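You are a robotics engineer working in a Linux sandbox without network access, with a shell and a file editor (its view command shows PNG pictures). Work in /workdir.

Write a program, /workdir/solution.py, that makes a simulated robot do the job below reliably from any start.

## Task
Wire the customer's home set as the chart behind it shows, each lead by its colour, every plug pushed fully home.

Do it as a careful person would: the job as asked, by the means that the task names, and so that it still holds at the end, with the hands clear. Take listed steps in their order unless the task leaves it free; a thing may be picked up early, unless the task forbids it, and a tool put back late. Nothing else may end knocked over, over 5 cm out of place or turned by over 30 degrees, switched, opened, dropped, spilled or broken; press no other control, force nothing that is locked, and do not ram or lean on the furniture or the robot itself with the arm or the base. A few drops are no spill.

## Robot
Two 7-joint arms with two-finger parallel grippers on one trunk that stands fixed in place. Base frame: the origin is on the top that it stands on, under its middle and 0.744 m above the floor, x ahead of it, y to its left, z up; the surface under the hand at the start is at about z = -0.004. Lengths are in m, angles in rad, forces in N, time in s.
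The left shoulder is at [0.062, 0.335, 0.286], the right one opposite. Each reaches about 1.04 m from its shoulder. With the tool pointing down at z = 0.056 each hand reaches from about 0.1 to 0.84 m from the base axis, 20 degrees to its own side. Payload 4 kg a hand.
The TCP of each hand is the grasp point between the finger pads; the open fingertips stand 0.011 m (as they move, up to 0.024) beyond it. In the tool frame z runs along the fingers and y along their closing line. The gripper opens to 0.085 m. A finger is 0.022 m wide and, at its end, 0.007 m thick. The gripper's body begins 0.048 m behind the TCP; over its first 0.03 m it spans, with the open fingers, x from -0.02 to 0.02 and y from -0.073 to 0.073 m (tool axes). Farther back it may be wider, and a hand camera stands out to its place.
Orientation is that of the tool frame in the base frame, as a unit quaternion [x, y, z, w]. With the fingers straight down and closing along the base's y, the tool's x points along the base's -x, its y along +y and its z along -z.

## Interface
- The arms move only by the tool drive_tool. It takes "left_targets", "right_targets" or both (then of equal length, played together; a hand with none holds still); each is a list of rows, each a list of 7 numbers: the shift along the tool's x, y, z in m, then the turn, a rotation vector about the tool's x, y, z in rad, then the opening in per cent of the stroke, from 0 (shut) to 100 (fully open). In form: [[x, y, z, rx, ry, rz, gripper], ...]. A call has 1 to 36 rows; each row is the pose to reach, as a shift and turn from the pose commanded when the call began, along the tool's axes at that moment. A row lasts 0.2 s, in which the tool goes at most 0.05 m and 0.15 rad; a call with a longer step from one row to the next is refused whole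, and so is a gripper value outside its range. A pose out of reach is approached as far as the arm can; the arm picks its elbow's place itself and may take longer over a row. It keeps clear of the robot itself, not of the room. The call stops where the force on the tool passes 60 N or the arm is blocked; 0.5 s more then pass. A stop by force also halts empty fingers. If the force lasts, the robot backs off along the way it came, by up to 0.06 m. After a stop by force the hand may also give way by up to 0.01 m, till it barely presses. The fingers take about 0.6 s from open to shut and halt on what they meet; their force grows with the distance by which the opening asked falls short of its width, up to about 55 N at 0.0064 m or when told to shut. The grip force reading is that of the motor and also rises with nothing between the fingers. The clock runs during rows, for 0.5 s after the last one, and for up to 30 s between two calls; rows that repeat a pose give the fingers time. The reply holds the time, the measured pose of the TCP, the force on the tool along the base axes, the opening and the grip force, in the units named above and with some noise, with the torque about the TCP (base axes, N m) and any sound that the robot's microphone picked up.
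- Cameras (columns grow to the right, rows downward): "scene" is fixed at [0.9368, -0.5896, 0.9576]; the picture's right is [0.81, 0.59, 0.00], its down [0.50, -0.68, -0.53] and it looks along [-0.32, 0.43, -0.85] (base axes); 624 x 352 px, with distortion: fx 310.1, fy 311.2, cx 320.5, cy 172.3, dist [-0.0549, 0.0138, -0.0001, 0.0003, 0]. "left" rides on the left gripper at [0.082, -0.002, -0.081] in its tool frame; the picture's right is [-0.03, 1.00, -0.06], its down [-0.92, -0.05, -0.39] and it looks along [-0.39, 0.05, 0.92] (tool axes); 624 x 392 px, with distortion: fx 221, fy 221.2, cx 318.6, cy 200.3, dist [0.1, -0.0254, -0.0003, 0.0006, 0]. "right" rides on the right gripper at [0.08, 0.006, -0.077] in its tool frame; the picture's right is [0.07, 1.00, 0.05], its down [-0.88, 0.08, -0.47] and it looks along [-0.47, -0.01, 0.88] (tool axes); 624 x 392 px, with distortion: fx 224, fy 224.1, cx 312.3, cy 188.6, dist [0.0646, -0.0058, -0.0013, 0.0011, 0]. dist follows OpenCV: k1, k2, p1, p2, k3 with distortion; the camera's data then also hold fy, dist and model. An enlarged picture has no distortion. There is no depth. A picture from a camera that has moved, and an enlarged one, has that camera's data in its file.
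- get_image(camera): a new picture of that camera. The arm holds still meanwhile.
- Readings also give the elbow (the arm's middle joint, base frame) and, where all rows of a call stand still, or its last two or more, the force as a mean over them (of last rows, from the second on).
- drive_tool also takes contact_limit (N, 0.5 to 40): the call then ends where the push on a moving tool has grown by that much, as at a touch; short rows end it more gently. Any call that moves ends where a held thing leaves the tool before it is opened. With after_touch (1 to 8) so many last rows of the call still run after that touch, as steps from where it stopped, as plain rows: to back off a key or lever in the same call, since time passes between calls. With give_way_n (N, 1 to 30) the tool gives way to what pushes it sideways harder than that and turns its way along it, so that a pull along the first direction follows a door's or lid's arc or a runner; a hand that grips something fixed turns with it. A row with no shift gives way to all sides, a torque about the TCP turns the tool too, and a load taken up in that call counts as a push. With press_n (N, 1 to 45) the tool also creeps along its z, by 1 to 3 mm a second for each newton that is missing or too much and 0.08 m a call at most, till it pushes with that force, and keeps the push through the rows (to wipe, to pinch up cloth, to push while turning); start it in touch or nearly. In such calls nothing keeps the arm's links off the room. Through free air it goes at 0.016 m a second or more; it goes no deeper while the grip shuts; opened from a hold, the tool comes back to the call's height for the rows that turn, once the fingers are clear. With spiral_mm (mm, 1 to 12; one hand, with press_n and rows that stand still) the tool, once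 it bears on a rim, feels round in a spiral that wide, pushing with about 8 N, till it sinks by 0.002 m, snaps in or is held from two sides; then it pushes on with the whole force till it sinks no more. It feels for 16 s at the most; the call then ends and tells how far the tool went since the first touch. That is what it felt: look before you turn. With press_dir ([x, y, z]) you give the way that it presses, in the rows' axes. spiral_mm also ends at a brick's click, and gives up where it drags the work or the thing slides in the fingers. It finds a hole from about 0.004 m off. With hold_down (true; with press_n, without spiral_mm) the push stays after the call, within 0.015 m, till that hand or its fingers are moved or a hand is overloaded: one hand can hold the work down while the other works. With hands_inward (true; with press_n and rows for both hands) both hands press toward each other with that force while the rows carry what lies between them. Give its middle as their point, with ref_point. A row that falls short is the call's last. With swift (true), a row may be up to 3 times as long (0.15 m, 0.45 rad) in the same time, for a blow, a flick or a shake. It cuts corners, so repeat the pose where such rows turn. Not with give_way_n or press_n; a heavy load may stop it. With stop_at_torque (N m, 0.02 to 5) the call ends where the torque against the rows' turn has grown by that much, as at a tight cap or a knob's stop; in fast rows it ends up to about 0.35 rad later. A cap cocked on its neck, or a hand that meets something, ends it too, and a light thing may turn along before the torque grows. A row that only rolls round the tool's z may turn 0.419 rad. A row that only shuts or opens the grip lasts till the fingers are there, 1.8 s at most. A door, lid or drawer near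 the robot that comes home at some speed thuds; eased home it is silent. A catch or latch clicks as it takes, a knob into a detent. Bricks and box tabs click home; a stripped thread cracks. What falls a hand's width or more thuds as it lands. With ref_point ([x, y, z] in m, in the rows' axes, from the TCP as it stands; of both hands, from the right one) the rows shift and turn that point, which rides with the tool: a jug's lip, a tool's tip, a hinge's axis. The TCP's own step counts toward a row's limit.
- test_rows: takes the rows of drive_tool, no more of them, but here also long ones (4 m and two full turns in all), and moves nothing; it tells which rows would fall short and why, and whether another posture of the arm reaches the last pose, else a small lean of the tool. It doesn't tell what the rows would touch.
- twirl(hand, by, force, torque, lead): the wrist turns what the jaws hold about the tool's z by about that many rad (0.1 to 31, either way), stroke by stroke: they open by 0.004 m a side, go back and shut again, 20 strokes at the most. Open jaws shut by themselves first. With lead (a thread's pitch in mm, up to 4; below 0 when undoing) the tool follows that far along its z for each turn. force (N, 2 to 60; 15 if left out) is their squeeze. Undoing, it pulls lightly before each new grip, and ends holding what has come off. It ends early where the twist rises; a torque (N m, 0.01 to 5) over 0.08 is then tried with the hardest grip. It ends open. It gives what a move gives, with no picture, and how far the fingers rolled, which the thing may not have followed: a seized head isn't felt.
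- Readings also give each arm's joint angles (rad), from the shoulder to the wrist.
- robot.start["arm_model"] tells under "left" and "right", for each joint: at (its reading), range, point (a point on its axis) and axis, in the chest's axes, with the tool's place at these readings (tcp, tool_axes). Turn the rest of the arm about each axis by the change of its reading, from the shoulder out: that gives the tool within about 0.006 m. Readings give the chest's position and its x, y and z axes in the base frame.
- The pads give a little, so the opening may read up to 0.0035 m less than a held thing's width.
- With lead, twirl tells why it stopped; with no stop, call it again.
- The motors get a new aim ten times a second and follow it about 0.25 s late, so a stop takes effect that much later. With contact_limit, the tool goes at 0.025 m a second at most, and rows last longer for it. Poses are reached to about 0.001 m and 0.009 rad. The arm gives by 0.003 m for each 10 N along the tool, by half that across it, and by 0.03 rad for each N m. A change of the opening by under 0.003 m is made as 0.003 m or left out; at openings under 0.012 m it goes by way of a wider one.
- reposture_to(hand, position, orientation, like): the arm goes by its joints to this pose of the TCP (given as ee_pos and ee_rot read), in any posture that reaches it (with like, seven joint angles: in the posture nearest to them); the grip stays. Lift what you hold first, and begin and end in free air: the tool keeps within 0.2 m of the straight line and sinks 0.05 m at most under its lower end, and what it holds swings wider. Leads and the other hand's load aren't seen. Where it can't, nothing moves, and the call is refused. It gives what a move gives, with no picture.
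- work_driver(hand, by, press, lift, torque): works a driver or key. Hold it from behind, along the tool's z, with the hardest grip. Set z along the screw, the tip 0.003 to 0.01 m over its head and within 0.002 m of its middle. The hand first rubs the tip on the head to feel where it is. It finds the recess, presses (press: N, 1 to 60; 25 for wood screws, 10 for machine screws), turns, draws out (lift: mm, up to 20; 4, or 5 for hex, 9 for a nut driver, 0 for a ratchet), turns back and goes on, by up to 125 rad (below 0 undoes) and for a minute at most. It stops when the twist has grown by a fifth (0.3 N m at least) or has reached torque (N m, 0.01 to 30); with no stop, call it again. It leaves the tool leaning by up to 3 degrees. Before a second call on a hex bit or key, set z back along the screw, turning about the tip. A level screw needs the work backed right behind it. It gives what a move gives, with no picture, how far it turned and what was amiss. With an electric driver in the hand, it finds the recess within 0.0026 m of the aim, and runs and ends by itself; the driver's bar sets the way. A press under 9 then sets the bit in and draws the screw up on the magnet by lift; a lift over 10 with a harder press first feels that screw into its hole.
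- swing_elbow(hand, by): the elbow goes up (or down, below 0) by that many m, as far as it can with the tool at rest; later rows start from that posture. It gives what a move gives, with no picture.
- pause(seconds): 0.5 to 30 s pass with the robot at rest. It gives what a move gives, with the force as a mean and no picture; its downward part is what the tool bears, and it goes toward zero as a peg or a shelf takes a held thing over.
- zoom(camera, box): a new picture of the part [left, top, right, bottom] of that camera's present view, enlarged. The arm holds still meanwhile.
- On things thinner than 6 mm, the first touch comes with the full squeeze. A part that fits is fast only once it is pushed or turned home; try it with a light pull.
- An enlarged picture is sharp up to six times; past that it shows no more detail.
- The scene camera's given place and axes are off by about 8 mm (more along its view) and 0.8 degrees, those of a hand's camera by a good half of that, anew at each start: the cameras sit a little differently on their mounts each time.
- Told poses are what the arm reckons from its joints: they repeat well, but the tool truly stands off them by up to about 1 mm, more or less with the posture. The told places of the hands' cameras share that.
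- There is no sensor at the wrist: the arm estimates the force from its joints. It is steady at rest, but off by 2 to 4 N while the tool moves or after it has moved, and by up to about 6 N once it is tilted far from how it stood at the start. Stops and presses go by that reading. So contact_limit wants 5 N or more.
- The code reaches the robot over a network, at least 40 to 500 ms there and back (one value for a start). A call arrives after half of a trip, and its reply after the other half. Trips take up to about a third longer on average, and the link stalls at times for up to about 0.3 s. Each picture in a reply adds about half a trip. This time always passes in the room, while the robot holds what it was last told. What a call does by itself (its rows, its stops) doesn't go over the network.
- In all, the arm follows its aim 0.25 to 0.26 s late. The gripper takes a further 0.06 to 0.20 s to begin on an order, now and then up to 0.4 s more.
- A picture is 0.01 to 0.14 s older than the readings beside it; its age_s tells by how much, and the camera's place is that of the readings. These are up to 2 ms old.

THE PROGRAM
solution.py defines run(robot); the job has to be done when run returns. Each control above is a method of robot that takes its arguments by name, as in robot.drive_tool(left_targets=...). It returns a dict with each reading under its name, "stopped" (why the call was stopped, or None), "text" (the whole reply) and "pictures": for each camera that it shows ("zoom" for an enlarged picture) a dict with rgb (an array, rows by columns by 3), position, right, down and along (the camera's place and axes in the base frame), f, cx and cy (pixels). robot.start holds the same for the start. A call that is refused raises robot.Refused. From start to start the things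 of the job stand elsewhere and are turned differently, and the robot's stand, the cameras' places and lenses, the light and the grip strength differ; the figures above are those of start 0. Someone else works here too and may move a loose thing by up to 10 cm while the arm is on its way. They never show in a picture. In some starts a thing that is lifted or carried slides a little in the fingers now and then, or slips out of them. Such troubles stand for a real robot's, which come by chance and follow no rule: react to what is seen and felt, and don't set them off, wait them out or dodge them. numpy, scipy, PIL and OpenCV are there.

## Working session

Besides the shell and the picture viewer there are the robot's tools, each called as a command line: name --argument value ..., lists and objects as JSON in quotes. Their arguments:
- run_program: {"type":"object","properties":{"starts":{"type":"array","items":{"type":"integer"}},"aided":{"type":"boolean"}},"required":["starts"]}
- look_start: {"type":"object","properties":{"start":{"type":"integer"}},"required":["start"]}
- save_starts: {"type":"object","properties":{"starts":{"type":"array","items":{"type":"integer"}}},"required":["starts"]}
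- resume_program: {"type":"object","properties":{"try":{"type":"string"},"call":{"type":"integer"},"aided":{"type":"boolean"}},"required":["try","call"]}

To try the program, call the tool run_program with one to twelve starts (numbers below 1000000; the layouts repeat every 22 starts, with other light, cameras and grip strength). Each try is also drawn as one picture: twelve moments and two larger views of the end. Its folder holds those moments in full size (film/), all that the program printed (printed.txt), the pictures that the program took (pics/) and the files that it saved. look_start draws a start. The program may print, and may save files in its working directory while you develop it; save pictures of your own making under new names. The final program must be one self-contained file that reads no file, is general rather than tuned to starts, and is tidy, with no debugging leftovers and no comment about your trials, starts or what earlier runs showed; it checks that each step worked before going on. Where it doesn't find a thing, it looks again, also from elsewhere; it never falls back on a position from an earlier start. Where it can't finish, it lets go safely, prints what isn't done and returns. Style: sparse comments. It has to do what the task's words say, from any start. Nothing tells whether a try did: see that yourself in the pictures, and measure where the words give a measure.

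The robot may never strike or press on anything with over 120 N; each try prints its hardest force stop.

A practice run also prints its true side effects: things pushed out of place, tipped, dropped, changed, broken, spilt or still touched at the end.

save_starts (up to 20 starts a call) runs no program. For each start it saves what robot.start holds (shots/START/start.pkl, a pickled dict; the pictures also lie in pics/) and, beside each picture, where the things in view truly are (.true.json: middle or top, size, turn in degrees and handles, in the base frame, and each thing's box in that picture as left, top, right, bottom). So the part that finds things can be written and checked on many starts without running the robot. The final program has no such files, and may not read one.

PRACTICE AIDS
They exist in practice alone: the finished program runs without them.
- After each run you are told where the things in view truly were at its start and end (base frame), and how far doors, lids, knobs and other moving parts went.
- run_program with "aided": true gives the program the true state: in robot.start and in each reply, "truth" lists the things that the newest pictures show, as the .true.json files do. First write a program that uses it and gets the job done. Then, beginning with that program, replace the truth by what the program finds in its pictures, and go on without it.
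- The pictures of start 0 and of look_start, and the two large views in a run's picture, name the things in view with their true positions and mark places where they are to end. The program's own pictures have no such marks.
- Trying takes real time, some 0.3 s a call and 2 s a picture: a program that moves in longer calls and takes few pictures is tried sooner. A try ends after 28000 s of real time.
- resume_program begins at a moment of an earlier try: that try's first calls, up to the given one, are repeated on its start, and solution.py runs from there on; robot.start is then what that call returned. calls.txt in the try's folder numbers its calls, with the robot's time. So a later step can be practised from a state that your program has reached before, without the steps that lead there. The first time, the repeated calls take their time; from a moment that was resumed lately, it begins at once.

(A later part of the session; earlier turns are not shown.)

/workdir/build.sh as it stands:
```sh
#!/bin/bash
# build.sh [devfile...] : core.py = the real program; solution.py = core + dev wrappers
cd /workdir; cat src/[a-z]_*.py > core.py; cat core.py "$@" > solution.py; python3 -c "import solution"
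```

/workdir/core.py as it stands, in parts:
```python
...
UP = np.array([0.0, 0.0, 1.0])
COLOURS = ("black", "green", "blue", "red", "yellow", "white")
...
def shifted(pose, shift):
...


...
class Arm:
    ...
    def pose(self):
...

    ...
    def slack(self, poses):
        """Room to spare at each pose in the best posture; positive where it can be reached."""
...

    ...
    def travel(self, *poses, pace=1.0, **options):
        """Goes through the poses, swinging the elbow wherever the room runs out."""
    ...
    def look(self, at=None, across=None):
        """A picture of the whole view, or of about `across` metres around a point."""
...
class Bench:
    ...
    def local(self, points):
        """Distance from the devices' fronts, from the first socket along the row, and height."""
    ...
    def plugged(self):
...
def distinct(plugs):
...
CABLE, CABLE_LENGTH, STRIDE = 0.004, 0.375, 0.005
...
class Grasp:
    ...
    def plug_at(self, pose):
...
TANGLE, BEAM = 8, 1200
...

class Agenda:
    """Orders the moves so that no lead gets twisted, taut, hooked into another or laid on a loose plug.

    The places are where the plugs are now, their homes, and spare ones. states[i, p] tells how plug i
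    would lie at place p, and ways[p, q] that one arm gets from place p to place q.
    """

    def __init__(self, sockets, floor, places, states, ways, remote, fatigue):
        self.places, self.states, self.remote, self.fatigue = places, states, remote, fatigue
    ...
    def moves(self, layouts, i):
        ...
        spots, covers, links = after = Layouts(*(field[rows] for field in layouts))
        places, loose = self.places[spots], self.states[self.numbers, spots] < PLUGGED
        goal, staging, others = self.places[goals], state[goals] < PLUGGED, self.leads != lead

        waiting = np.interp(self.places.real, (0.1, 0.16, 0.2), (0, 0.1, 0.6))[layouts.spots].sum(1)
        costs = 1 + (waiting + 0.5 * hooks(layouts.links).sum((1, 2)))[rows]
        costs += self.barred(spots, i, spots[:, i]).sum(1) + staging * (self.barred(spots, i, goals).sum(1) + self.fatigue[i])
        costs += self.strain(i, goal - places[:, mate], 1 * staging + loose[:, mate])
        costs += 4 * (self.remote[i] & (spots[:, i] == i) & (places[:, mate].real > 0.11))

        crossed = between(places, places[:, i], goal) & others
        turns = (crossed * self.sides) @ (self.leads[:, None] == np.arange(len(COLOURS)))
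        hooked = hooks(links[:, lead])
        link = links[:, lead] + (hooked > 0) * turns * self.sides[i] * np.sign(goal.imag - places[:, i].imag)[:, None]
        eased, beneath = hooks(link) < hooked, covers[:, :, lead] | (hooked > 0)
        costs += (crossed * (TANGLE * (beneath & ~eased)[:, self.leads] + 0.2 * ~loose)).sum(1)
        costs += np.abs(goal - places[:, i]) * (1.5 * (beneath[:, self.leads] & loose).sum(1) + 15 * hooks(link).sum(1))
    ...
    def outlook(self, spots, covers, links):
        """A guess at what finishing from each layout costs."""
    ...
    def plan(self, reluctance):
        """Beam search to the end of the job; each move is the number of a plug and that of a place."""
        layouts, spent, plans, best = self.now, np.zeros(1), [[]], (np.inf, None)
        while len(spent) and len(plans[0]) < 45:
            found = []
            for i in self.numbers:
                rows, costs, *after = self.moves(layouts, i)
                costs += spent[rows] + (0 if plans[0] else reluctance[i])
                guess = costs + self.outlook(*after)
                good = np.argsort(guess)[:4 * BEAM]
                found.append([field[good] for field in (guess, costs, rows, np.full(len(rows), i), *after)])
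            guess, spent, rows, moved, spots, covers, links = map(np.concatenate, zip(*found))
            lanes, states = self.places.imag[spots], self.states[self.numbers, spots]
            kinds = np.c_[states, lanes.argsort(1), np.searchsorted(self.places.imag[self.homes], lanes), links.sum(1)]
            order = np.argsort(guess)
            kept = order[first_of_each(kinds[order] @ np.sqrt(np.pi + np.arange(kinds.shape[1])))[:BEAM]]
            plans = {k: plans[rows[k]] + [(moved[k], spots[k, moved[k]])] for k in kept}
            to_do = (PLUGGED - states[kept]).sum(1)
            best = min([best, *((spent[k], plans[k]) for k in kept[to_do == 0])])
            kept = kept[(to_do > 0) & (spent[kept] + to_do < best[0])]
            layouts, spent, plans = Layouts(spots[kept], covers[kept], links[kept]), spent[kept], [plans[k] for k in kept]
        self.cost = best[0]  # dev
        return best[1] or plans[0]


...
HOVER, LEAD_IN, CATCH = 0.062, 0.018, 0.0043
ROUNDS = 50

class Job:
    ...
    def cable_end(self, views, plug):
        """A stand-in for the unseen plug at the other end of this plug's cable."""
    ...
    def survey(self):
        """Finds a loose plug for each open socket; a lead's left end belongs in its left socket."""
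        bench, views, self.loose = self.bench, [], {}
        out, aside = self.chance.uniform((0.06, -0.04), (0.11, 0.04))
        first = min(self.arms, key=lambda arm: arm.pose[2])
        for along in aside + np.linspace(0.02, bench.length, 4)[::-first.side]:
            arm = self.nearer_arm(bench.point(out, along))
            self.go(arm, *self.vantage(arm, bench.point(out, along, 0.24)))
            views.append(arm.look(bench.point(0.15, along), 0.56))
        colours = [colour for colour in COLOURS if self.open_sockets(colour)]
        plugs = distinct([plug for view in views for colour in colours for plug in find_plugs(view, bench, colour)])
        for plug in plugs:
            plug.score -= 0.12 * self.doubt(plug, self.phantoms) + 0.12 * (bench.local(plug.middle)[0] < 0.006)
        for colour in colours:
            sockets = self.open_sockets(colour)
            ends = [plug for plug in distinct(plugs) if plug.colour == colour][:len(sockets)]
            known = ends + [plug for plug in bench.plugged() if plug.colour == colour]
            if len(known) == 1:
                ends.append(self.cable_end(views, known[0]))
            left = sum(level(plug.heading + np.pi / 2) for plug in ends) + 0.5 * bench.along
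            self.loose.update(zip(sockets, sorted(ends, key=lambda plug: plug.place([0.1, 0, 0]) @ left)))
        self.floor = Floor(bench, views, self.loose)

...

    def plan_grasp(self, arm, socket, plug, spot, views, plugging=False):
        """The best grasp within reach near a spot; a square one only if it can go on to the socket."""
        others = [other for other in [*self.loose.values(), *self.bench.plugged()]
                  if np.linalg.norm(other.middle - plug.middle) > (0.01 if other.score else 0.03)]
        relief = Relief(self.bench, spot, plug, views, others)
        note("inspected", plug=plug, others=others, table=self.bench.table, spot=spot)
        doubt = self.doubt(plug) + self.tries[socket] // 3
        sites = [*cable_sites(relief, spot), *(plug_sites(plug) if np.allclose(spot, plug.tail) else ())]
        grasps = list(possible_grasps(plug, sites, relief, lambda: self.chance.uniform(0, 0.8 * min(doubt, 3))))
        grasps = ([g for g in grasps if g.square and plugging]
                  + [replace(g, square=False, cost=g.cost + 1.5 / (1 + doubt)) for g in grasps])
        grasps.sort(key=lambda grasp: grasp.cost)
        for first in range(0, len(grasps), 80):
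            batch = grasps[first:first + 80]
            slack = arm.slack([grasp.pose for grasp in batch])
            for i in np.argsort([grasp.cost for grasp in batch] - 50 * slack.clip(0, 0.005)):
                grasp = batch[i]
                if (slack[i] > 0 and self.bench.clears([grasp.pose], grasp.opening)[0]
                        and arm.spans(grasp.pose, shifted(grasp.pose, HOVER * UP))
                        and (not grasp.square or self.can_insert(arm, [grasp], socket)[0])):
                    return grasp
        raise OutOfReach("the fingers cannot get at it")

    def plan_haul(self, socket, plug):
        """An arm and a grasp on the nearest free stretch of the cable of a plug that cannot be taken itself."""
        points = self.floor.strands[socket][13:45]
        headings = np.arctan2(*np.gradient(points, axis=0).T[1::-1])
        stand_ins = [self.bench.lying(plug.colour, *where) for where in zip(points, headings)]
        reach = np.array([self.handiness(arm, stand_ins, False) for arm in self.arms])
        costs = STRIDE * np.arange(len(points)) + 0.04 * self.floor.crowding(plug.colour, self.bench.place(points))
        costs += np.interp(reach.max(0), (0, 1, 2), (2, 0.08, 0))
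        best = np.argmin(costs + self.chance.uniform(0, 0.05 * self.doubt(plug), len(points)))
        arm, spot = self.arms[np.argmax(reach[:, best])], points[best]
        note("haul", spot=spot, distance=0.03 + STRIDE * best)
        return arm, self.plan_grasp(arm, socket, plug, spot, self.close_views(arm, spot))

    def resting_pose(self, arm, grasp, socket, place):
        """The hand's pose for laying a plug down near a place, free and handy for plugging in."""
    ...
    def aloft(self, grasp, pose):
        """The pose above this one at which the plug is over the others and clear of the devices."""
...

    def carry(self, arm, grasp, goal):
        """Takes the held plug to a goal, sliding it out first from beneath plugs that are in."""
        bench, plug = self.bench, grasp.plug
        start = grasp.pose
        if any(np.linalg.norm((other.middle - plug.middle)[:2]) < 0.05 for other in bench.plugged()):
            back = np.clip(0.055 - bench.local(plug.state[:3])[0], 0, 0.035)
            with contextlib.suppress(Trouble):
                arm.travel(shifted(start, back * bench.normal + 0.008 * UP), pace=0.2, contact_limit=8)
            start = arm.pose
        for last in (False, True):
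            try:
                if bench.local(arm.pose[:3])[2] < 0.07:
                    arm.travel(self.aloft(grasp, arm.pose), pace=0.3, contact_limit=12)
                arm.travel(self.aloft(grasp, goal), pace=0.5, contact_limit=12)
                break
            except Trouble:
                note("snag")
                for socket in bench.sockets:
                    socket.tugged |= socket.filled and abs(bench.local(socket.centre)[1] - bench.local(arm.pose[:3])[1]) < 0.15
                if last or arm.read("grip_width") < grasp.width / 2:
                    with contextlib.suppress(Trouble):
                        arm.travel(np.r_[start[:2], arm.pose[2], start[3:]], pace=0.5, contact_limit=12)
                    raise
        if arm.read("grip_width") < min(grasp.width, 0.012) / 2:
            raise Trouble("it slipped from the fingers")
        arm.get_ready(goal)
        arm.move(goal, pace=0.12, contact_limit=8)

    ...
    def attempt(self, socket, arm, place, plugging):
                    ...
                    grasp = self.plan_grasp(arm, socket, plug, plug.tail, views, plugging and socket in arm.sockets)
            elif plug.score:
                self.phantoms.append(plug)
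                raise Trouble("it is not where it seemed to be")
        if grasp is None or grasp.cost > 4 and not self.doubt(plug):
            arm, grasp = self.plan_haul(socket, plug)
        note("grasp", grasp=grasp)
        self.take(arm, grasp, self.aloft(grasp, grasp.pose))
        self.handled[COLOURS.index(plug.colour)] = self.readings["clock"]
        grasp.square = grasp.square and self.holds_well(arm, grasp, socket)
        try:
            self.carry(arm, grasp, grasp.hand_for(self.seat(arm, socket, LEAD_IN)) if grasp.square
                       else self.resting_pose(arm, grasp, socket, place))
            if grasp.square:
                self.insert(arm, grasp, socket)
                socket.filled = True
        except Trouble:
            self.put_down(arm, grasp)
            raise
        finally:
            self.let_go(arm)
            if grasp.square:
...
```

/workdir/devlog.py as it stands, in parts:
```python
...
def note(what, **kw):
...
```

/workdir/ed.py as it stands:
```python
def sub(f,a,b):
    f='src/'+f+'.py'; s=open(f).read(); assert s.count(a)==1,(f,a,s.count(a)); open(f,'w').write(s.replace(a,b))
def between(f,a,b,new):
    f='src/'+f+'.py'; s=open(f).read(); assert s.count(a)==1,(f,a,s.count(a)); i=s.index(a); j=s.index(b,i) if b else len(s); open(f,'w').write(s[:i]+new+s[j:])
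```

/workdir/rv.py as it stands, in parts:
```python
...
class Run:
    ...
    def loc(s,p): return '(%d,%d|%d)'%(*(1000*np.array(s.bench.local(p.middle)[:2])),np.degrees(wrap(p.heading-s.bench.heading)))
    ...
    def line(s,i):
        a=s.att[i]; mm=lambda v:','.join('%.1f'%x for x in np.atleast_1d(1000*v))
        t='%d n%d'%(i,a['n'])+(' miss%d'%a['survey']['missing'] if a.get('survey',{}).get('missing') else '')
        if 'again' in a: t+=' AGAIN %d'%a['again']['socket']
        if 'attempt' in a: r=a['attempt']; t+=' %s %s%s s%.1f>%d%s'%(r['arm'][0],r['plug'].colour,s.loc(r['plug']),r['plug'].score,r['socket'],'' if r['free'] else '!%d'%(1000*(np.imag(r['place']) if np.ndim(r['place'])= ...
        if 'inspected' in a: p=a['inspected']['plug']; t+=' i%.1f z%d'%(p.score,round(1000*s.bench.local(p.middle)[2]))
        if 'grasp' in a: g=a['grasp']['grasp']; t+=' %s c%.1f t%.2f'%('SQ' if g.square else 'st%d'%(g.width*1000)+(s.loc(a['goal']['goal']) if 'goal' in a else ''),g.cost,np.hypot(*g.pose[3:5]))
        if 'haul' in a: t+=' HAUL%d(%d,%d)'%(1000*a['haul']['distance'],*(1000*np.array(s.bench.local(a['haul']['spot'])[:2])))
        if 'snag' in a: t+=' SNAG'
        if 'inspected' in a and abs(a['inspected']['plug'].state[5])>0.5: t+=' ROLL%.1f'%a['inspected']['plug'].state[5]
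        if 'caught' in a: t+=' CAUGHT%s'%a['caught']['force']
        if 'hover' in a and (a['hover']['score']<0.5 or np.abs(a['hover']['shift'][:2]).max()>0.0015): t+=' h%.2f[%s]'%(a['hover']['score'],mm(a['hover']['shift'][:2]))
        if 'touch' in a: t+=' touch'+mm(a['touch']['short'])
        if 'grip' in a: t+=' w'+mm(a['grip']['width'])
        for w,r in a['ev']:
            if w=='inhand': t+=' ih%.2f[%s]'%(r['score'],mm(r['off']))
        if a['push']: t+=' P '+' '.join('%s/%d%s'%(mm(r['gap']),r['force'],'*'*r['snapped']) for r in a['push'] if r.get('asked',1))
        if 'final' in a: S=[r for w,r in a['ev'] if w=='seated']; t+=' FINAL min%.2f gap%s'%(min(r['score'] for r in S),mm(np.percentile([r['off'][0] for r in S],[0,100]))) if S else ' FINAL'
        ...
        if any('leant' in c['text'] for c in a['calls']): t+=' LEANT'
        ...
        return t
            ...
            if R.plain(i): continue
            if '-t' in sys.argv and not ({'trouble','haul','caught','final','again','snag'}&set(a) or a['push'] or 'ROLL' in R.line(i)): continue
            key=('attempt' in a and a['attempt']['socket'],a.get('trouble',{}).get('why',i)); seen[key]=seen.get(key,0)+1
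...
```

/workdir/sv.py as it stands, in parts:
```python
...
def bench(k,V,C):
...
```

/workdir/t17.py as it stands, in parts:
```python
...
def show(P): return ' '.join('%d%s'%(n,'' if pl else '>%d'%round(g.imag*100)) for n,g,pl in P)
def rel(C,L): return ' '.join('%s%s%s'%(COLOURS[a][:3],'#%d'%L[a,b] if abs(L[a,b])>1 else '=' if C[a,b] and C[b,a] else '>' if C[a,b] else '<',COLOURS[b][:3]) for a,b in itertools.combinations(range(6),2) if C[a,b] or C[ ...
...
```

View /workdir/v/a.png

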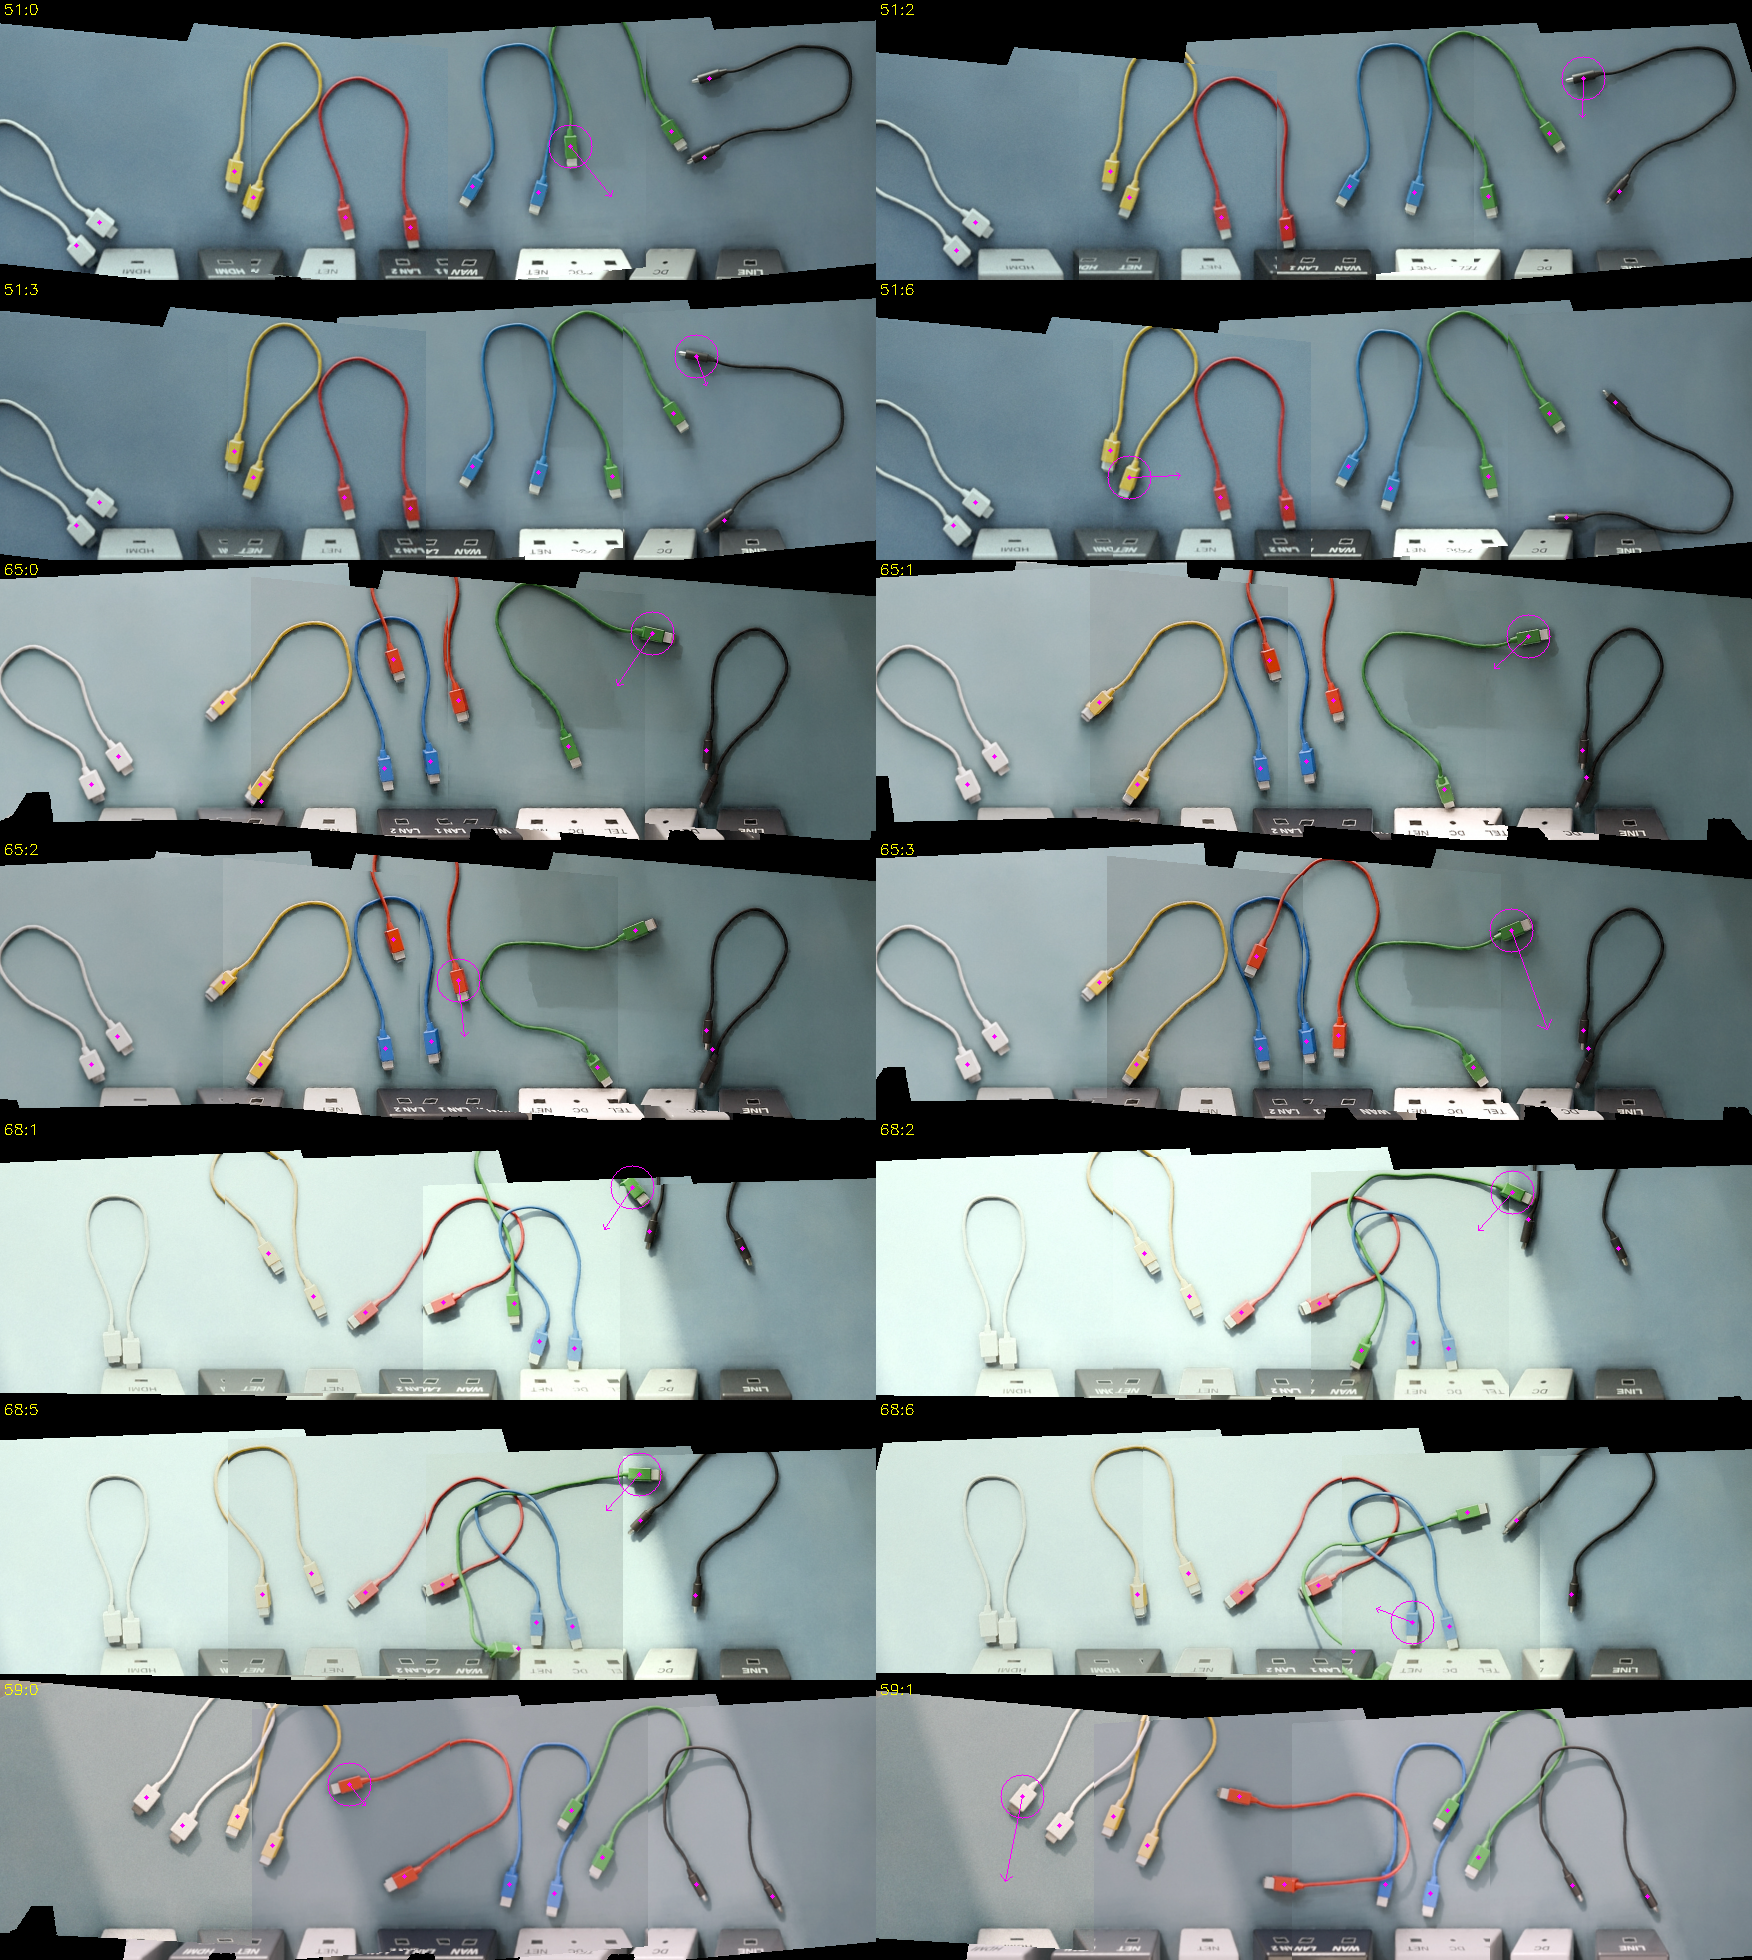

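```bash
cd /workdir && cat > e3.py <<'EOF'
from ed import *
P='i_plan'; J='j_job'
sub(P,'''class Agenda:''','''def promising(spent, ahead):
    """Orders layouts by their likely cost, with those that have got furthest mixed in."""
    cheap, far = (np.argsort(np.argsort(weight * spent + ahead)) for weight in (1, 0.2))
    return np.argsort(np.minimum(cheap, 6 * far))


class Agenda:''')
sub(P,'''                guess = costs + self.outlook(*after)
                good = np.argsort(guess)[:4 * BEAM]
                found.append([field[good] for field in (guess, costs,''','''                ahead = self.outlook(*after)
                good = promising(costs, ahead)[:4 * BEAM]
                found.append([field[good] for field in (ahead, costs,''')
sub(P,"guess, spent, rows, moved","ahead, spent, rows, moved")
sub(P,"order = np.argsort(guess)","order = promising(spent, ahead)")
sub(P,"(spots[:, i] == i) & (places[:, mate].real > 0.11))","(spots[:, i] == i) & (spots[:, mate] == mate))")
sub(J,'''            ends = [plug for plug in distinct(plugs) if plug.colour == colour][:len(sockets)]
            known = ends + [plug for plug in bench.plugged() if plug.colour == colour]
            if len(known) == 1:
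                ends.append(self.cable_end(views, known[0]))
''','''            ends = [plug for plug in bench.plugged() + distinct(plugs) if plug.colour == colour]
            ends = [plug for plug in ends if np.linalg.norm(plug.tail - ends[0].tail) < CABLE_LENGTH]
            if len(ends) == 1:
                ends.append(self.cable_end(views, ends[0]))
            ends = ends[2 - len(sockets):2]
''')
sub(J,'''    def carry(self, arm, grasp, goal):
''','''    def towing_pose(self, arm, grasp, goal, far):
        """The pose above a goal at which the held plug draws in the far one at its lead's other end."""
        place, here = self.bench.place(np.array([far.middle, grasp.plug_at(goal).middle]))
        height = np.sqrt(max(TOWLINE ** 2 - abs(place - 0.05 - here) ** 2, 0.01))
        poses = np.linspace(shifted(self.aloft(grasp, goal), (height - 0.06) * UP), self.aloft(grasp, goal), 9)
        return poses[np.argmax(arm.slack(poses) > 0.002)]

    def carry(self, arm, grasp, goal, far=None):
''')
sub(J,'''                arm.travel(self.aloft(grasp, goal), pace=0.5, contact_limit=12)
                break
''','''                arm.travel(self.aloft(grasp, goal), pace=0.5, contact_limit=12)
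                if far:
                    arm.travel(self.towing_pose(arm, grasp, goal, far), pace=0.5, contact_limit=12)
                    note("tow", height=bench.local(arm.pose[:3])[2], seen=arm.look() and 0)
                    arm.travel(self.aloft(grasp, goal), pace=0.5, contact_limit=12)
                break
''')
sub(J,'''                       else self.resting_pose(arm, grasp, socket, place))
''','''                       else self.resting_pose(arm, grasp, socket, place), self.far_mate(socket))
''')
sub(J,'''    def plan_grasp(self''','''    def far_mate(self, socket):
        """The plug at the lead's other end, if that lies out of reach."""
        mate = self.agenda.mates[self.bench.sockets.index(socket)]
        return self.loose.get(self.bench.sockets[mate]) if self.agenda.remote[mate] else None

    def plan_grasp(self''')
sub(J,'''        self.handled[COLOURS.index(plug.colour)] = self.readings["clock"]
''','')
sub(J,"ROUNDS = 50","TOWLINE = 0.3  # how far apart a lead's plugs are when one draws the other along\nROUNDS = 50")
sub(J,"strands[socket][13:45]","strands[socket][13:-18]")
sub(J,"costs = STRIDE * np.arange(len(points)) +","costs = np.interp(STRIDE * np.arange(len(points)), (0, 0.12, 0.3), (0, 0.12, 1)) +")
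EOF
python3 e3.py && ./build.sh devlog.py && python3 t17.py 020:44,48,50,51,53,54,55,56,59,65 021:66,67,68,69,71,74,76,79,80,86
```

```text
44 L0 0 r 17 c22.7 4>34 5>40 8 7>44 3 2 1 0 4 11>74 5 6>40 9 6 7 11 10 |  [] [7. 5.]
48 L4 0 l 20 c26.0 9>64 0>8 7>28 4>38 6>52 2 3 0 1 8>48 9 10 4>32 5>38 7 4 5 6 8 11 | gre<blu [] [7. 6.]
50 L6 0 r 17 c28.3 0 4>36 5>42 8 7>46 3 2>14 4 5 10 6>38 6 9 1 2 11 7 | yel>whi [] [8. 6.]
51 L7 0 r 21 c26.0 1>0 3>6 8>36 2>16 3 0>4 7>30 1 4 8>44 7>38 5 8 2 7 6 9 10 11>74 11 0 |  [] [8. 8.]
53 L9 0 r 18 c24.8 4>34 5>42 9 10 0 8 7>46 4 5 6>42 11 2>8 3 2 1>10 6 1 7 | gre>blu [] [8. 6.]
54 L10 0 l 28 c37.6 5>60 3>8 1>0 7>30 0>12 2 3 0>4 1 4>46 6>50 5>54 9 10 4>40 6>44 5>48 4 6>52 8>44 7>38 5 8>48 11 7 6 8 0 | red#2yel [] [ 9. 10.]
55 L11 0 r 18 c21.3 8 6>54 9>60 2 3 4>32 5>38 7 4 0>4 1 5 0 9 6 10 11>72 11 |  [] [8. 7.]
56 L12 0 r 21 c28.3 6>52 8>48 4 5 7 11>74 9>64 9 6 8 0>10 2>16 1>-2 3 2 10>64 11 0>2 1 10 0 |  [] [8. 7.]
59 L15 0 l 20 c35.9 10>60 0>2 8>48 4>32 5>38 7 11>72 6>52 2 3 1 9>56 10 4 5 9 6 11 0 8 | bla#-2gre gre>blu yel#-2whi [] [8. 8.]
65 L21 0 r 20 c24.1 2>18 0>10 4 5>34 9>64 6>52 9 10 0 3>14 2>10 5 3 2 11 8>48 7 6 8 1 | blu<red [] [8. 6.]
66 L0 0 r 17 c23.1 4>34 5>40 8 7>44 3 2 1 0 11>74 4 5 6>40 9 6 7 10 11 |  [] [8. 5.]
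67 L1 0 r 22 c46.7 8>48 0>10 11>74 4>42 7>38 4 5>42 10>68 9 5 7 6>38 6 10 3>6 2 3 0>6 8 1 11 0 | bla#-2gre blu#2red red<yel [] [8. 8.]
68 L2 0 r 23 c32.2 3>8 8>32 7>26 2>20 0>12 9>58 2 3 0>4 1 10 5>42 8>46 4>30 11 5>38 7 4 5 9 6 8 0 | gre<blu [] [9. 7.]
69 L3 0 l 20 c23.4 10>66 8>38 4 8>44 7>38 5 6>52 9 0>10 2 3 0>4 1 10 8>48 7 11 6 8 0 | red>yel [] [7. 5.]
71 L5 0 r 21 c26.5 2>30 6>54 8>38 0>8 11 9 2 10 7>32 3 1>12 0 4>28 8>44 7>38 5 4 8 7 6 1 |  [] [8. 7.]
74 L8 0 l 19 c25.6 9>60 10>56 2 3 0>6 1 7>34 4 5>30 6>46 9>52 10 9 8 6 7 5 11 0 | yel#-2whi [] [7. 6.]
76 L10 0 l 28 c38.2 5>60 3>8 1>-2 7>30 0>12 2 3 0>2 1 4>46 6>50 5>54 9 10 4>40 6>44 5>48 4 6>52 8>44 7>38 5 8>48 7 6 8 11 0 | red#2yel [] [7. 9.]
79 L13 0 r 18 c34.2 4 6 1>8 0>4 3 2>16 5>30 2 0 10>52 11>72 10 8 7 11 5 9 1 | gre>blu red#-2yel [] [8. 5.]
80 L14 0 l 22 c27.0 10 11 5>46 0>10 2 8>50 3 0>4 1 4>32 0 5>38 8>42 6>46 8 6>42 9 7>46 4 5 6 7 | blu>red red<yel [] [8. 7.]
86 L20 0 r 16 c30.7 0>12 2>32 2 4>34 5>40 8 4 5 7 6 9 10 3 11 0 1 |  [] [7. 6.]
```

```bash
cd /workdir && echo "ROUNDS=6" > dev_short.py && ./build.sh devlog.py dev_short.py && python3 -m pyflakes core.py | grep -v "undefined name 'note'"
```

```text
python3.13: No module named pyflakes
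```

run_program --starts '[2,7,15,21]' --aided true

```text
start 2: the program ran to its end; ended at 575 s after 247 calls; force stops 0; side effects: none; picture: runs/022_start2/film.png
truly, at the start (base frame, m): green lead middle [0.86, -0.142, -0.008]; green plug middle [0.805, -0.235, -0.003], turned 98.0 degrees; green plug middle [0.73, -0.162, -0.003], turned 131.0 degrees; black lead middle [0.844, -0.322, -0.007]; black plug middle [0.728, -0.372, -0.004], turned 116.0 degrees; black plug middle [0.747, -0.26, -0.004], turned 78.0 degrees; red lead middle [0.726, -0.036, -0.007]; red plug middle [0.658, -0.011, -0.003], turned 24.0 degrees; red plug middle [0.644, 0.083, -0.003], turned 39.0 degrees; yellow lead middle [0.784, 0.206, -0.007]; yellow plug middle [0.661, 0.143, -0.003], turned 116.0 degrees; yellow plug middle [0.712, 0.197, -0.003], turned 122.0 degrees; blue lead middle [0.708, -0.169, -0.005]; blue plug middle [0.604, -0.172, -0.003], turned 71.0 degrees; blue plug middle [0.605, -0.13, -0.003], turned 56.0 degrees; white lead middle [0.708, 0.379, -0.007]
truly, at the end (base frame, m): green lead middle [0.784, -0.113, -0.003]; green plug middle [0.792, -0.254, -0.003], turned 159.0 degrees; green plug middle [0.639, -0.117, -0.002], turned 104.0 degrees; black lead middle [0.772, -0.349, -0.007]; black plug middle [0.646, -0.317, -0.004], turned 86.0 degrees; black plug middle [0.735, -0.248, -0.004], turned 47.0 degrees; red lead middle [0.74, -0.018, -0.007]; red plug middle [0.653, -0.007, -0.003], turned 39.0 degrees; red plug middle [0.646, 0.08, -0.003], turned 52.0 degrees; yellow lead middle [0.784, 0.206, -0.007]; yellow plug middle [0.661, 0.143, -0.003], turned 116.0 degrees; yellow plug middle [0.712, 0.197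, -0.003], turned 122.0 degrees; blue lead middle [0.731, -0.028, -0.004]; blue plug middle [0.635, -0.063, -0.003], turned 79.0 degrees; blue plug middle [0.614, 0.029, -0.001], turned 63.0 degrees; white lead middle [0.708, 0.379, -0.007]
Not done: the green plug is not home in socket 1.
Not done: the black plug is not home in socket 2.
Not done: the green plug is not home in socket 3.
Not done: the black plug is not home in socket 4.
Not done: the red plug is not home in socket 5.
Not done: the red plug is not home in socket 6.
Not done: the yellow plug is not home in socket 7.
Not done: the blue plug is not home in socket 8.
Not done: the blue plug is not home in socket 9.
Not done: the yellow plug is not home in socket 10.
Not done: the white plug is not home in socket 11.
Not done: the white plug is not home in socket 12.

start 7: the program ran to its end; ended at 586 s after 270 calls; force stops 0; side effects: none; picture: runs/022_start7/film.png
truly, at the start (base frame, m): green lead middle [0.807, -0.253, 0.002]; green plug middle [0.703, -0.333, 0.005], turned 116.0 degrees; green plug middle [0.697, -0.209, 0.005], turned 87.0 degrees; black lead middle [0.738, -0.483, 0.002]; black plug middle [0.673, -0.367, 0.005], turned 21.0 degrees; black plug middle [0.766, -0.384, 0.005], turned 12.0 degrees; red lead middle [0.74, 0.032, 0.002]; red plug middle [0.621, -0.009, 0.005], turned 91.0 degrees; red plug middle [0.641, 0.068, 0.005], turned 97.0 degrees; yellow lead middle [0.79, 0.136, 0.002]; yellow plug middle [0.677, 0.176, 0.005], turned 64.0 degrees; yellow plug middle [0.711, 0.195, 0.005], turned 74.0 degrees; blue lead middle [0.758, -0.153, 0.002]; blue plug middle [0.646, -0.165, 0.005], turned 67.0 degrees; blue plug middle [0.662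, -0.087, 0.005], turned 54.0 degrees; white lead middle [0.737, 0.445, 0.002]
truly, at the end (base frame, m): green lead middle [0.738, -0.294, 0.002]; green plug middle [0.625, -0.32, 0.005], turned 88.0 degrees; green plug middle [0.633, -0.265, 0.005], turned 95.0 degrees; black lead middle [0.721, -0.48, 0.003]; black plug middle [0.618, -0.402, 0.005], turned 41.0 degrees; black plug middle [0.775, -0.356, 0.005], turned -16.0 degrees; red lead middle [0.74, 0.032, 0.002]; red plug middle [0.621, -0.009, 0.005], turned 91.0 degrees; red plug middle [0.641, 0.068, 0.005], turned 97.0 degrees; yellow lead middle [0.79, 0.136, 0.002]; yellow plug middle [0.677, 0.176, 0.005], turned 64.0 degrees; yellow plug middle [0.711, 0.195, 0.005], turned 74.0 degrees; blue lead middle [0.758, -0.153, 0.002]; blue plug middle [0.646, -0.165, 0.005], turned 67.0 degrees; blue plug middle [0.662, -0.087, 0.005], turned 54.0 degrees; white lead middle [0.737, 0.445, 0.002]
Not done: the green plug is not home in socket 1.
Not done: the black plug is not home in socket 2.
Not done: the green plug is not home in socket 3.
Not done: the black plug is not home in socket 4.
Not done: the red plug is not home in socket 5.
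Not done: the red plug is not home in socket 6.
Not done: the yellow plug is not home in socket 7.
Not done: the blue plug is not home in socket 8.
Not done: the blue plug is not home in socket 9.
Not done: the yellow plug is not home in socket 10.
Not done: the white plug is not home in socket 11.
Not done: the white plug is not home in socket 12.

start 15: the program ran to its end; ended at 538 s after 249 calls; force stops 0; side effects: home blue lead b was dropped, not set down; picture: runs/022_start15/film.png
truly, at the start (base frame, m): green lead middle [0.773, -0.524, -0.006]; green plug middle [0.664, -0.461, -0.004], turned 52.0 degrees; green plug middle [0.726, -0.433, -0.003], turned 48.0 degrees; black lead middle [0.707, -0.598, -0.005]; black plug middle [0.587, -0.655, -0.004], turned 110.0 degrees; black plug middle [0.615, -0.568, -0.004], turned 110.0 degrees; red lead middle [0.775, -0.302, -0.008]; red plug middle [0.681, -0.222, -0.004], turned 18.0 degrees; red plug middle [0.802, -0.175, -0.004], turned 6.0 degrees; yellow lead middle [0.853, -0.116, -0.006]; yellow plug middle [0.743, -0.072, -0.004], turned 56.0 degrees; yellow plug middle [0.784, -0.036, -0.004], turned 58.0 degrees; blue lead middle [0.742, -0.411, -0.008]; blue plug middle [0.63, -0.397, -0.004], turned 69.0 degrees; blue plug middle [0.65, -0.345, -0.004], turned 69.0 degrees; white lead middle [0.88, -0.033, -0.007]
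truly, at the end (base frame, m): green lead middle [0.745, -0.546, -0.008]; green plug middle [0.633, -0.607, -0.004], turned 106.0 degrees; green plug middle [0.641, -0.48, -0.004], turned 74.0 degrees; black lead middle [0.708, -0.607, -0.004]; black plug middle [0.587, -0.655, -0.004], turned 108.0 degrees; black plug middle [0.615, -0.569, -0.003], turned 105.0 degrees; red lead middle [0.776, -0.301, -0.008]; red plug middle [0.68, -0.221, -0.004], turned 21.0 degrees; red plug middle [0.802, -0.175, -0.004], turned 6.0 degrees; yellow lead middle [0.857, -0.072, -0.006]; yellow plug middle [0.744, -0.071, -0.004], turned 73.0 degrees; yellow plug middle [0.754, -0.028, -0.004], turned 81.0 degrees; blue lead middle [0.749, -0.319, -0.006]; blue plug middle [0.628, -0.405, -0.004], turned 106.0 degrees; blue plug middle [0.678, -0.184, -0.003], turned 52.0 degrees; white lead middle [0.809, -0.006, -0.008]
Not done: the green plug is not home in socket 1.
Not done: the black plug is not home in socket 2.
Not done: the green plug is not home in socket 3.
Not done: the black plug is not home in socket 4.
Not done: the red plug is not home in socket 5.
Not done: the red plug is not home in socket 6.
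Not done: the yellow plug is not home in socket 7.
Not done: the blue plug is not home in socket 8.
Not done: the blue plug is not home in socket 9.
Not done: the yellow plug is not home in socket 10.
Not done: the white plug is not home in socket 11.
Not done: the white plug is not home in socket 12.

start 21: the program ran to its end; ended at 536 s after 268 calls; force stops 0; side effects: none; picture: runs/022_start21/film.png
truly, at the start (base frame, m): green lead middle [0.779, -0.418, -0.006]; green plug middle [0.755, -0.545, -0.002], turned 156.0 degrees; green plug middle [0.641, -0.419, -0.002], turned 101.0 degrees; black lead middle [0.669, -0.637, -0.006]; black plug middle [0.558, -0.572, -0.002], turned 53.0 degrees; black plug middle [0.605, -0.58, -0.002], turned 75.0 degrees; red lead middle [0.858, -0.276, -0.005]; red plug middle [0.72, -0.299, -0.002], turned 93.0 degrees; red plug middle [0.783, -0.233, -0.001], turned 97.0 degrees; yellow lead middle [0.784, -0.121, -0.006]; yellow plug middle [0.668, -0.045, -0.002], turned 45.0 degrees; yellow plug middle [0.774, -0.02, -0.002], turned 34.0 degrees; blue lead middle [0.767, -0.23, -0.006]; blue plug middle [0.655, -0.253, -0.002], turned 87.0 degrees; blue plug middle [0.658, -0.197, -0.002], turned 87.0 degrees; white lead middle [0.819, 0.182, -0.006]
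truly, at the end (base frame, m): green lead middle [0.691, -0.414, 0.002]; green plug middle [0.729, -0.534, -0.002], turned -171.0 degrees; green plug middle [0.571, -0.45, 0.025], turned 79.0 degrees; black lead middle [0.674, -0.666, -0.005]; black plug middle [0.577, -0.588, -0.002], turned 48.0 degrees; black plug middle [0.594, -0.636, -0.002], turned 80.0 degrees; red lead middle [0.858, -0.276, -0.005]; red plug middle [0.72, -0.299, -0.002], turned 93.0 degrees; red plug middle [0.783, -0.233, -0.001], turned 97.0 degrees; yellow lead middle [0.784, -0.121, -0.006]; yellow plug middle [0.668, -0.045, -0.002], turned 45.0 degrees; yellow plug middle [0.774, -0.02, -0.002], turned 34.0 degrees; blue lead middle [0.767, -0.23, -0.006]; blue plug middle [0.655, -0.253, -0.002], turned 87.0 degrees; blue plug middle [0.658, -0.197, -0.002], turned 87.0 degrees; white lead middle [0.819, 0.182, -0.006]
Not done: the green plug is not home in socket 1.
Not done: the black plug is not home in socket 2.
Not done: the black plug is not home in socket 4.
Not done: the red plug is not home in socket 5.
Not done: the red plug is not home in socket 6.
Not done: the yellow plug is not home in socket 7.
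Not done: the blue plug is not home in socket 8.
Not done: the blue plug is not home in socket 9.
Not done: the yellow plug is not home in socket 10.
Not done: the white plug is not home in socket 11.
Not done: the white plug is not home in socket 12.
```

```bash
cd /workdir && cat > pv.py <<'EOF'
# plans per attempt
from t17 import *
for x in sys.argv[1:]:
    n,k,*r=x.split(':'); R=Run(n+'_start'+k); b=R.bench; lo,hi=map(int,r[0].split('-')) if r else (0,99)
    for i,a in enumerate(R.att):
        if 'attempt' in a and lo<=i<=hi:
            r=a['attempt']; P=a['plan']; g=a.get('grasp',{}).get('grasp')
            print(i,r['arm'][0],r['plug'].colour[:3]+R.loc(r['plug']),'SQ' if g and g.square else R.loc(a['goal']['goal']) if 'goal' in a else '','!'*('trouble' in a)+'|',len(P['plan']),'c%.0f'%P['cost'],show(P['plan'][:10]),'|',rel(P['covers'],P['links']))
EOF
sed -i "s/        if 'snag' in a: t+=' SNAG'/        if 'snag' in a: t+=' SNAG'\n        if 'tow' in a: t+=' TOW%d'%(1000*a['tow']['height'])/; s/'again','snag'}/'again','snag','tow'}/" rv.py
python3 rv.py 022 | cut -c1-220; python3 ov.py 022:2:0,3,4,5 022:7:0,1,2,5 022:21:0,1,2,5 022:15:3,4,5
```

```text
== 022_start2 L2 cpu [123] t [575.1]  ND green  1. ND black  2. ND green  3. ND black  4. ND red  5. ND red  6. ND yellow  7. ND blue  8. ND blue  9. ND yellow  10. ND white  11. ND white  12. 
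0 n87 r black(147,9|25) s1.0>1!60 i1.0 z6 st11(64,65|2) c1.7 t0.37 w11.7
1 n118 r green(227,145|7) s0.7>0!0 i0.8 z7 HAUL30(279,152) !! the fingers cannot get at it
2 n145 r green(228,145|7) s0.9>0!0 i0.8 z7 HAUL34(282,160) !! the fingers cannot get at it
3 n168 r blue(29,250|-34) s0.9>8!420 i0.8 z6 st14(48,423|-1) c1.8 t0.00 w14.8
4 n195 r blue(28,215|19) s0.9>7!320 i0.8 z6 st14(61,319|1) c1.6 t0.00 w14.4
5 n222 r green(142,266|15) s0.9>2!260 i0.9 z6 st14(64,265|1) c1.7 t0.37 TOW270 w14.4
   n 6 {}
== 022_start7 L7 cpu [115] t [585.8]  ND green  1. ND black  2. ND green  3. ND black  4. ND red  5. ND red  6. ND yellow  7. ND blue  8. ND blue  9. ND yellow  10. ND white  11. ND white  12. 
0 n92 r green(124,216|3) s0.9>2!160 i0.8 z6 st14(65,153|0) c1.6 t0.30 w14.5
1 n119 r green(139,89|30) s0.8>0!100 i0.7 z6 st14(65,97|2) c1.7 t0.45 w14.5
2 n152 r black(113,55|-61) s0.5>1!-19 i0.6 z6 st11(63,-25|-4) c2.0 t0.37 TOW294 w11.2
3 n187 r black(65,-25|-26) s0.8>1!0 i0.8 z6 st11(65,14|-2) c1.5 t0.08 TOW302 w11.2
4 n217 r black(63,15|-40) s0.7>1!-19 i0.7 z6 st11(64,-25|-4) c1.5 t0.08 TOW283 w11.6
5 n247 r black(64,-25|-27) s0.8>1!20 i0.8 z6 st11(67,15|-2) c0.9 t0.08 TOW297 w11.2
   n 6 {}
== 022_start15 L15 cpu [124] t [538.0]  ND green  1. ND black  2. ND green  3. ND black  4. ND red  5. ND red  6. ND yellow  7. ND blue  8. ND blue  9. ND yellow  10. ND white  11. ND white  12. 
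0 n88 r green(87,176|-28) s0.9>0!20 i0.9 z6 st14(80,26|-14) c1.5 t0.08 w14.4
1 n115 r blue(55,288|-12) s0.9>8!480 i0.9 z6 st14(64,486|-1) c1.5 t0.08 w14.4
2 n144 r red(175,480|-75) s0.9>5!500 i0.8 z8 st14 c3.8 t0.56 !! the right arm has no room there
3 n164 l white(159,725|-38) s1.0>11!740 i1.0 z6 st20(60,737|-1) c2.4 t0.68 w20.3
4 n196 l white(88,688|-30) s1.0>10!600 i1.0 z6 st20(35,606|-2) c1.6 t0.30 w20.3
5 n225 r green(145,277|-57) s1.0>2!160 i1.0 z6 st14(68,154|-6) c1.9 t0.39 w15.2
   n 6 {}
== 022_start21 L21 cpu [104] t [535.5] gre2:28 ND green  1. ND black  2. ND black  4. ND red  5. ND red  6. ND yellow  7. ND blue  8. ND blue  9. ND yellow  10. ND white  11. ND white  12. 
1 n133 r green(214,101|102) s0.8>0!100 i0.7 z7 st3(175,132|120) c4.2 t0.55 HAUL155(198,270) w1.6
2 n169 r green(180,132|110) s0.8>0!100 i0.8 z6 st3 c3.1 t0.39 w0.0 !! the fingers closed to 0.0000 m
3 n196 r green(174,124|109) s0.9>0!100 i0.7 z6 st3 c3.0 t0.37 w0.0 !! the fingers closed to 0.0000 m
5 n248 r black(70,50|-2) s1.0>1!0 i0.8 z5 st11(70,-5|-3) c1.9 t0.08 w11.7
   n 6 {(0, 'the fingers closed to 0.0000 m'): 3}
```

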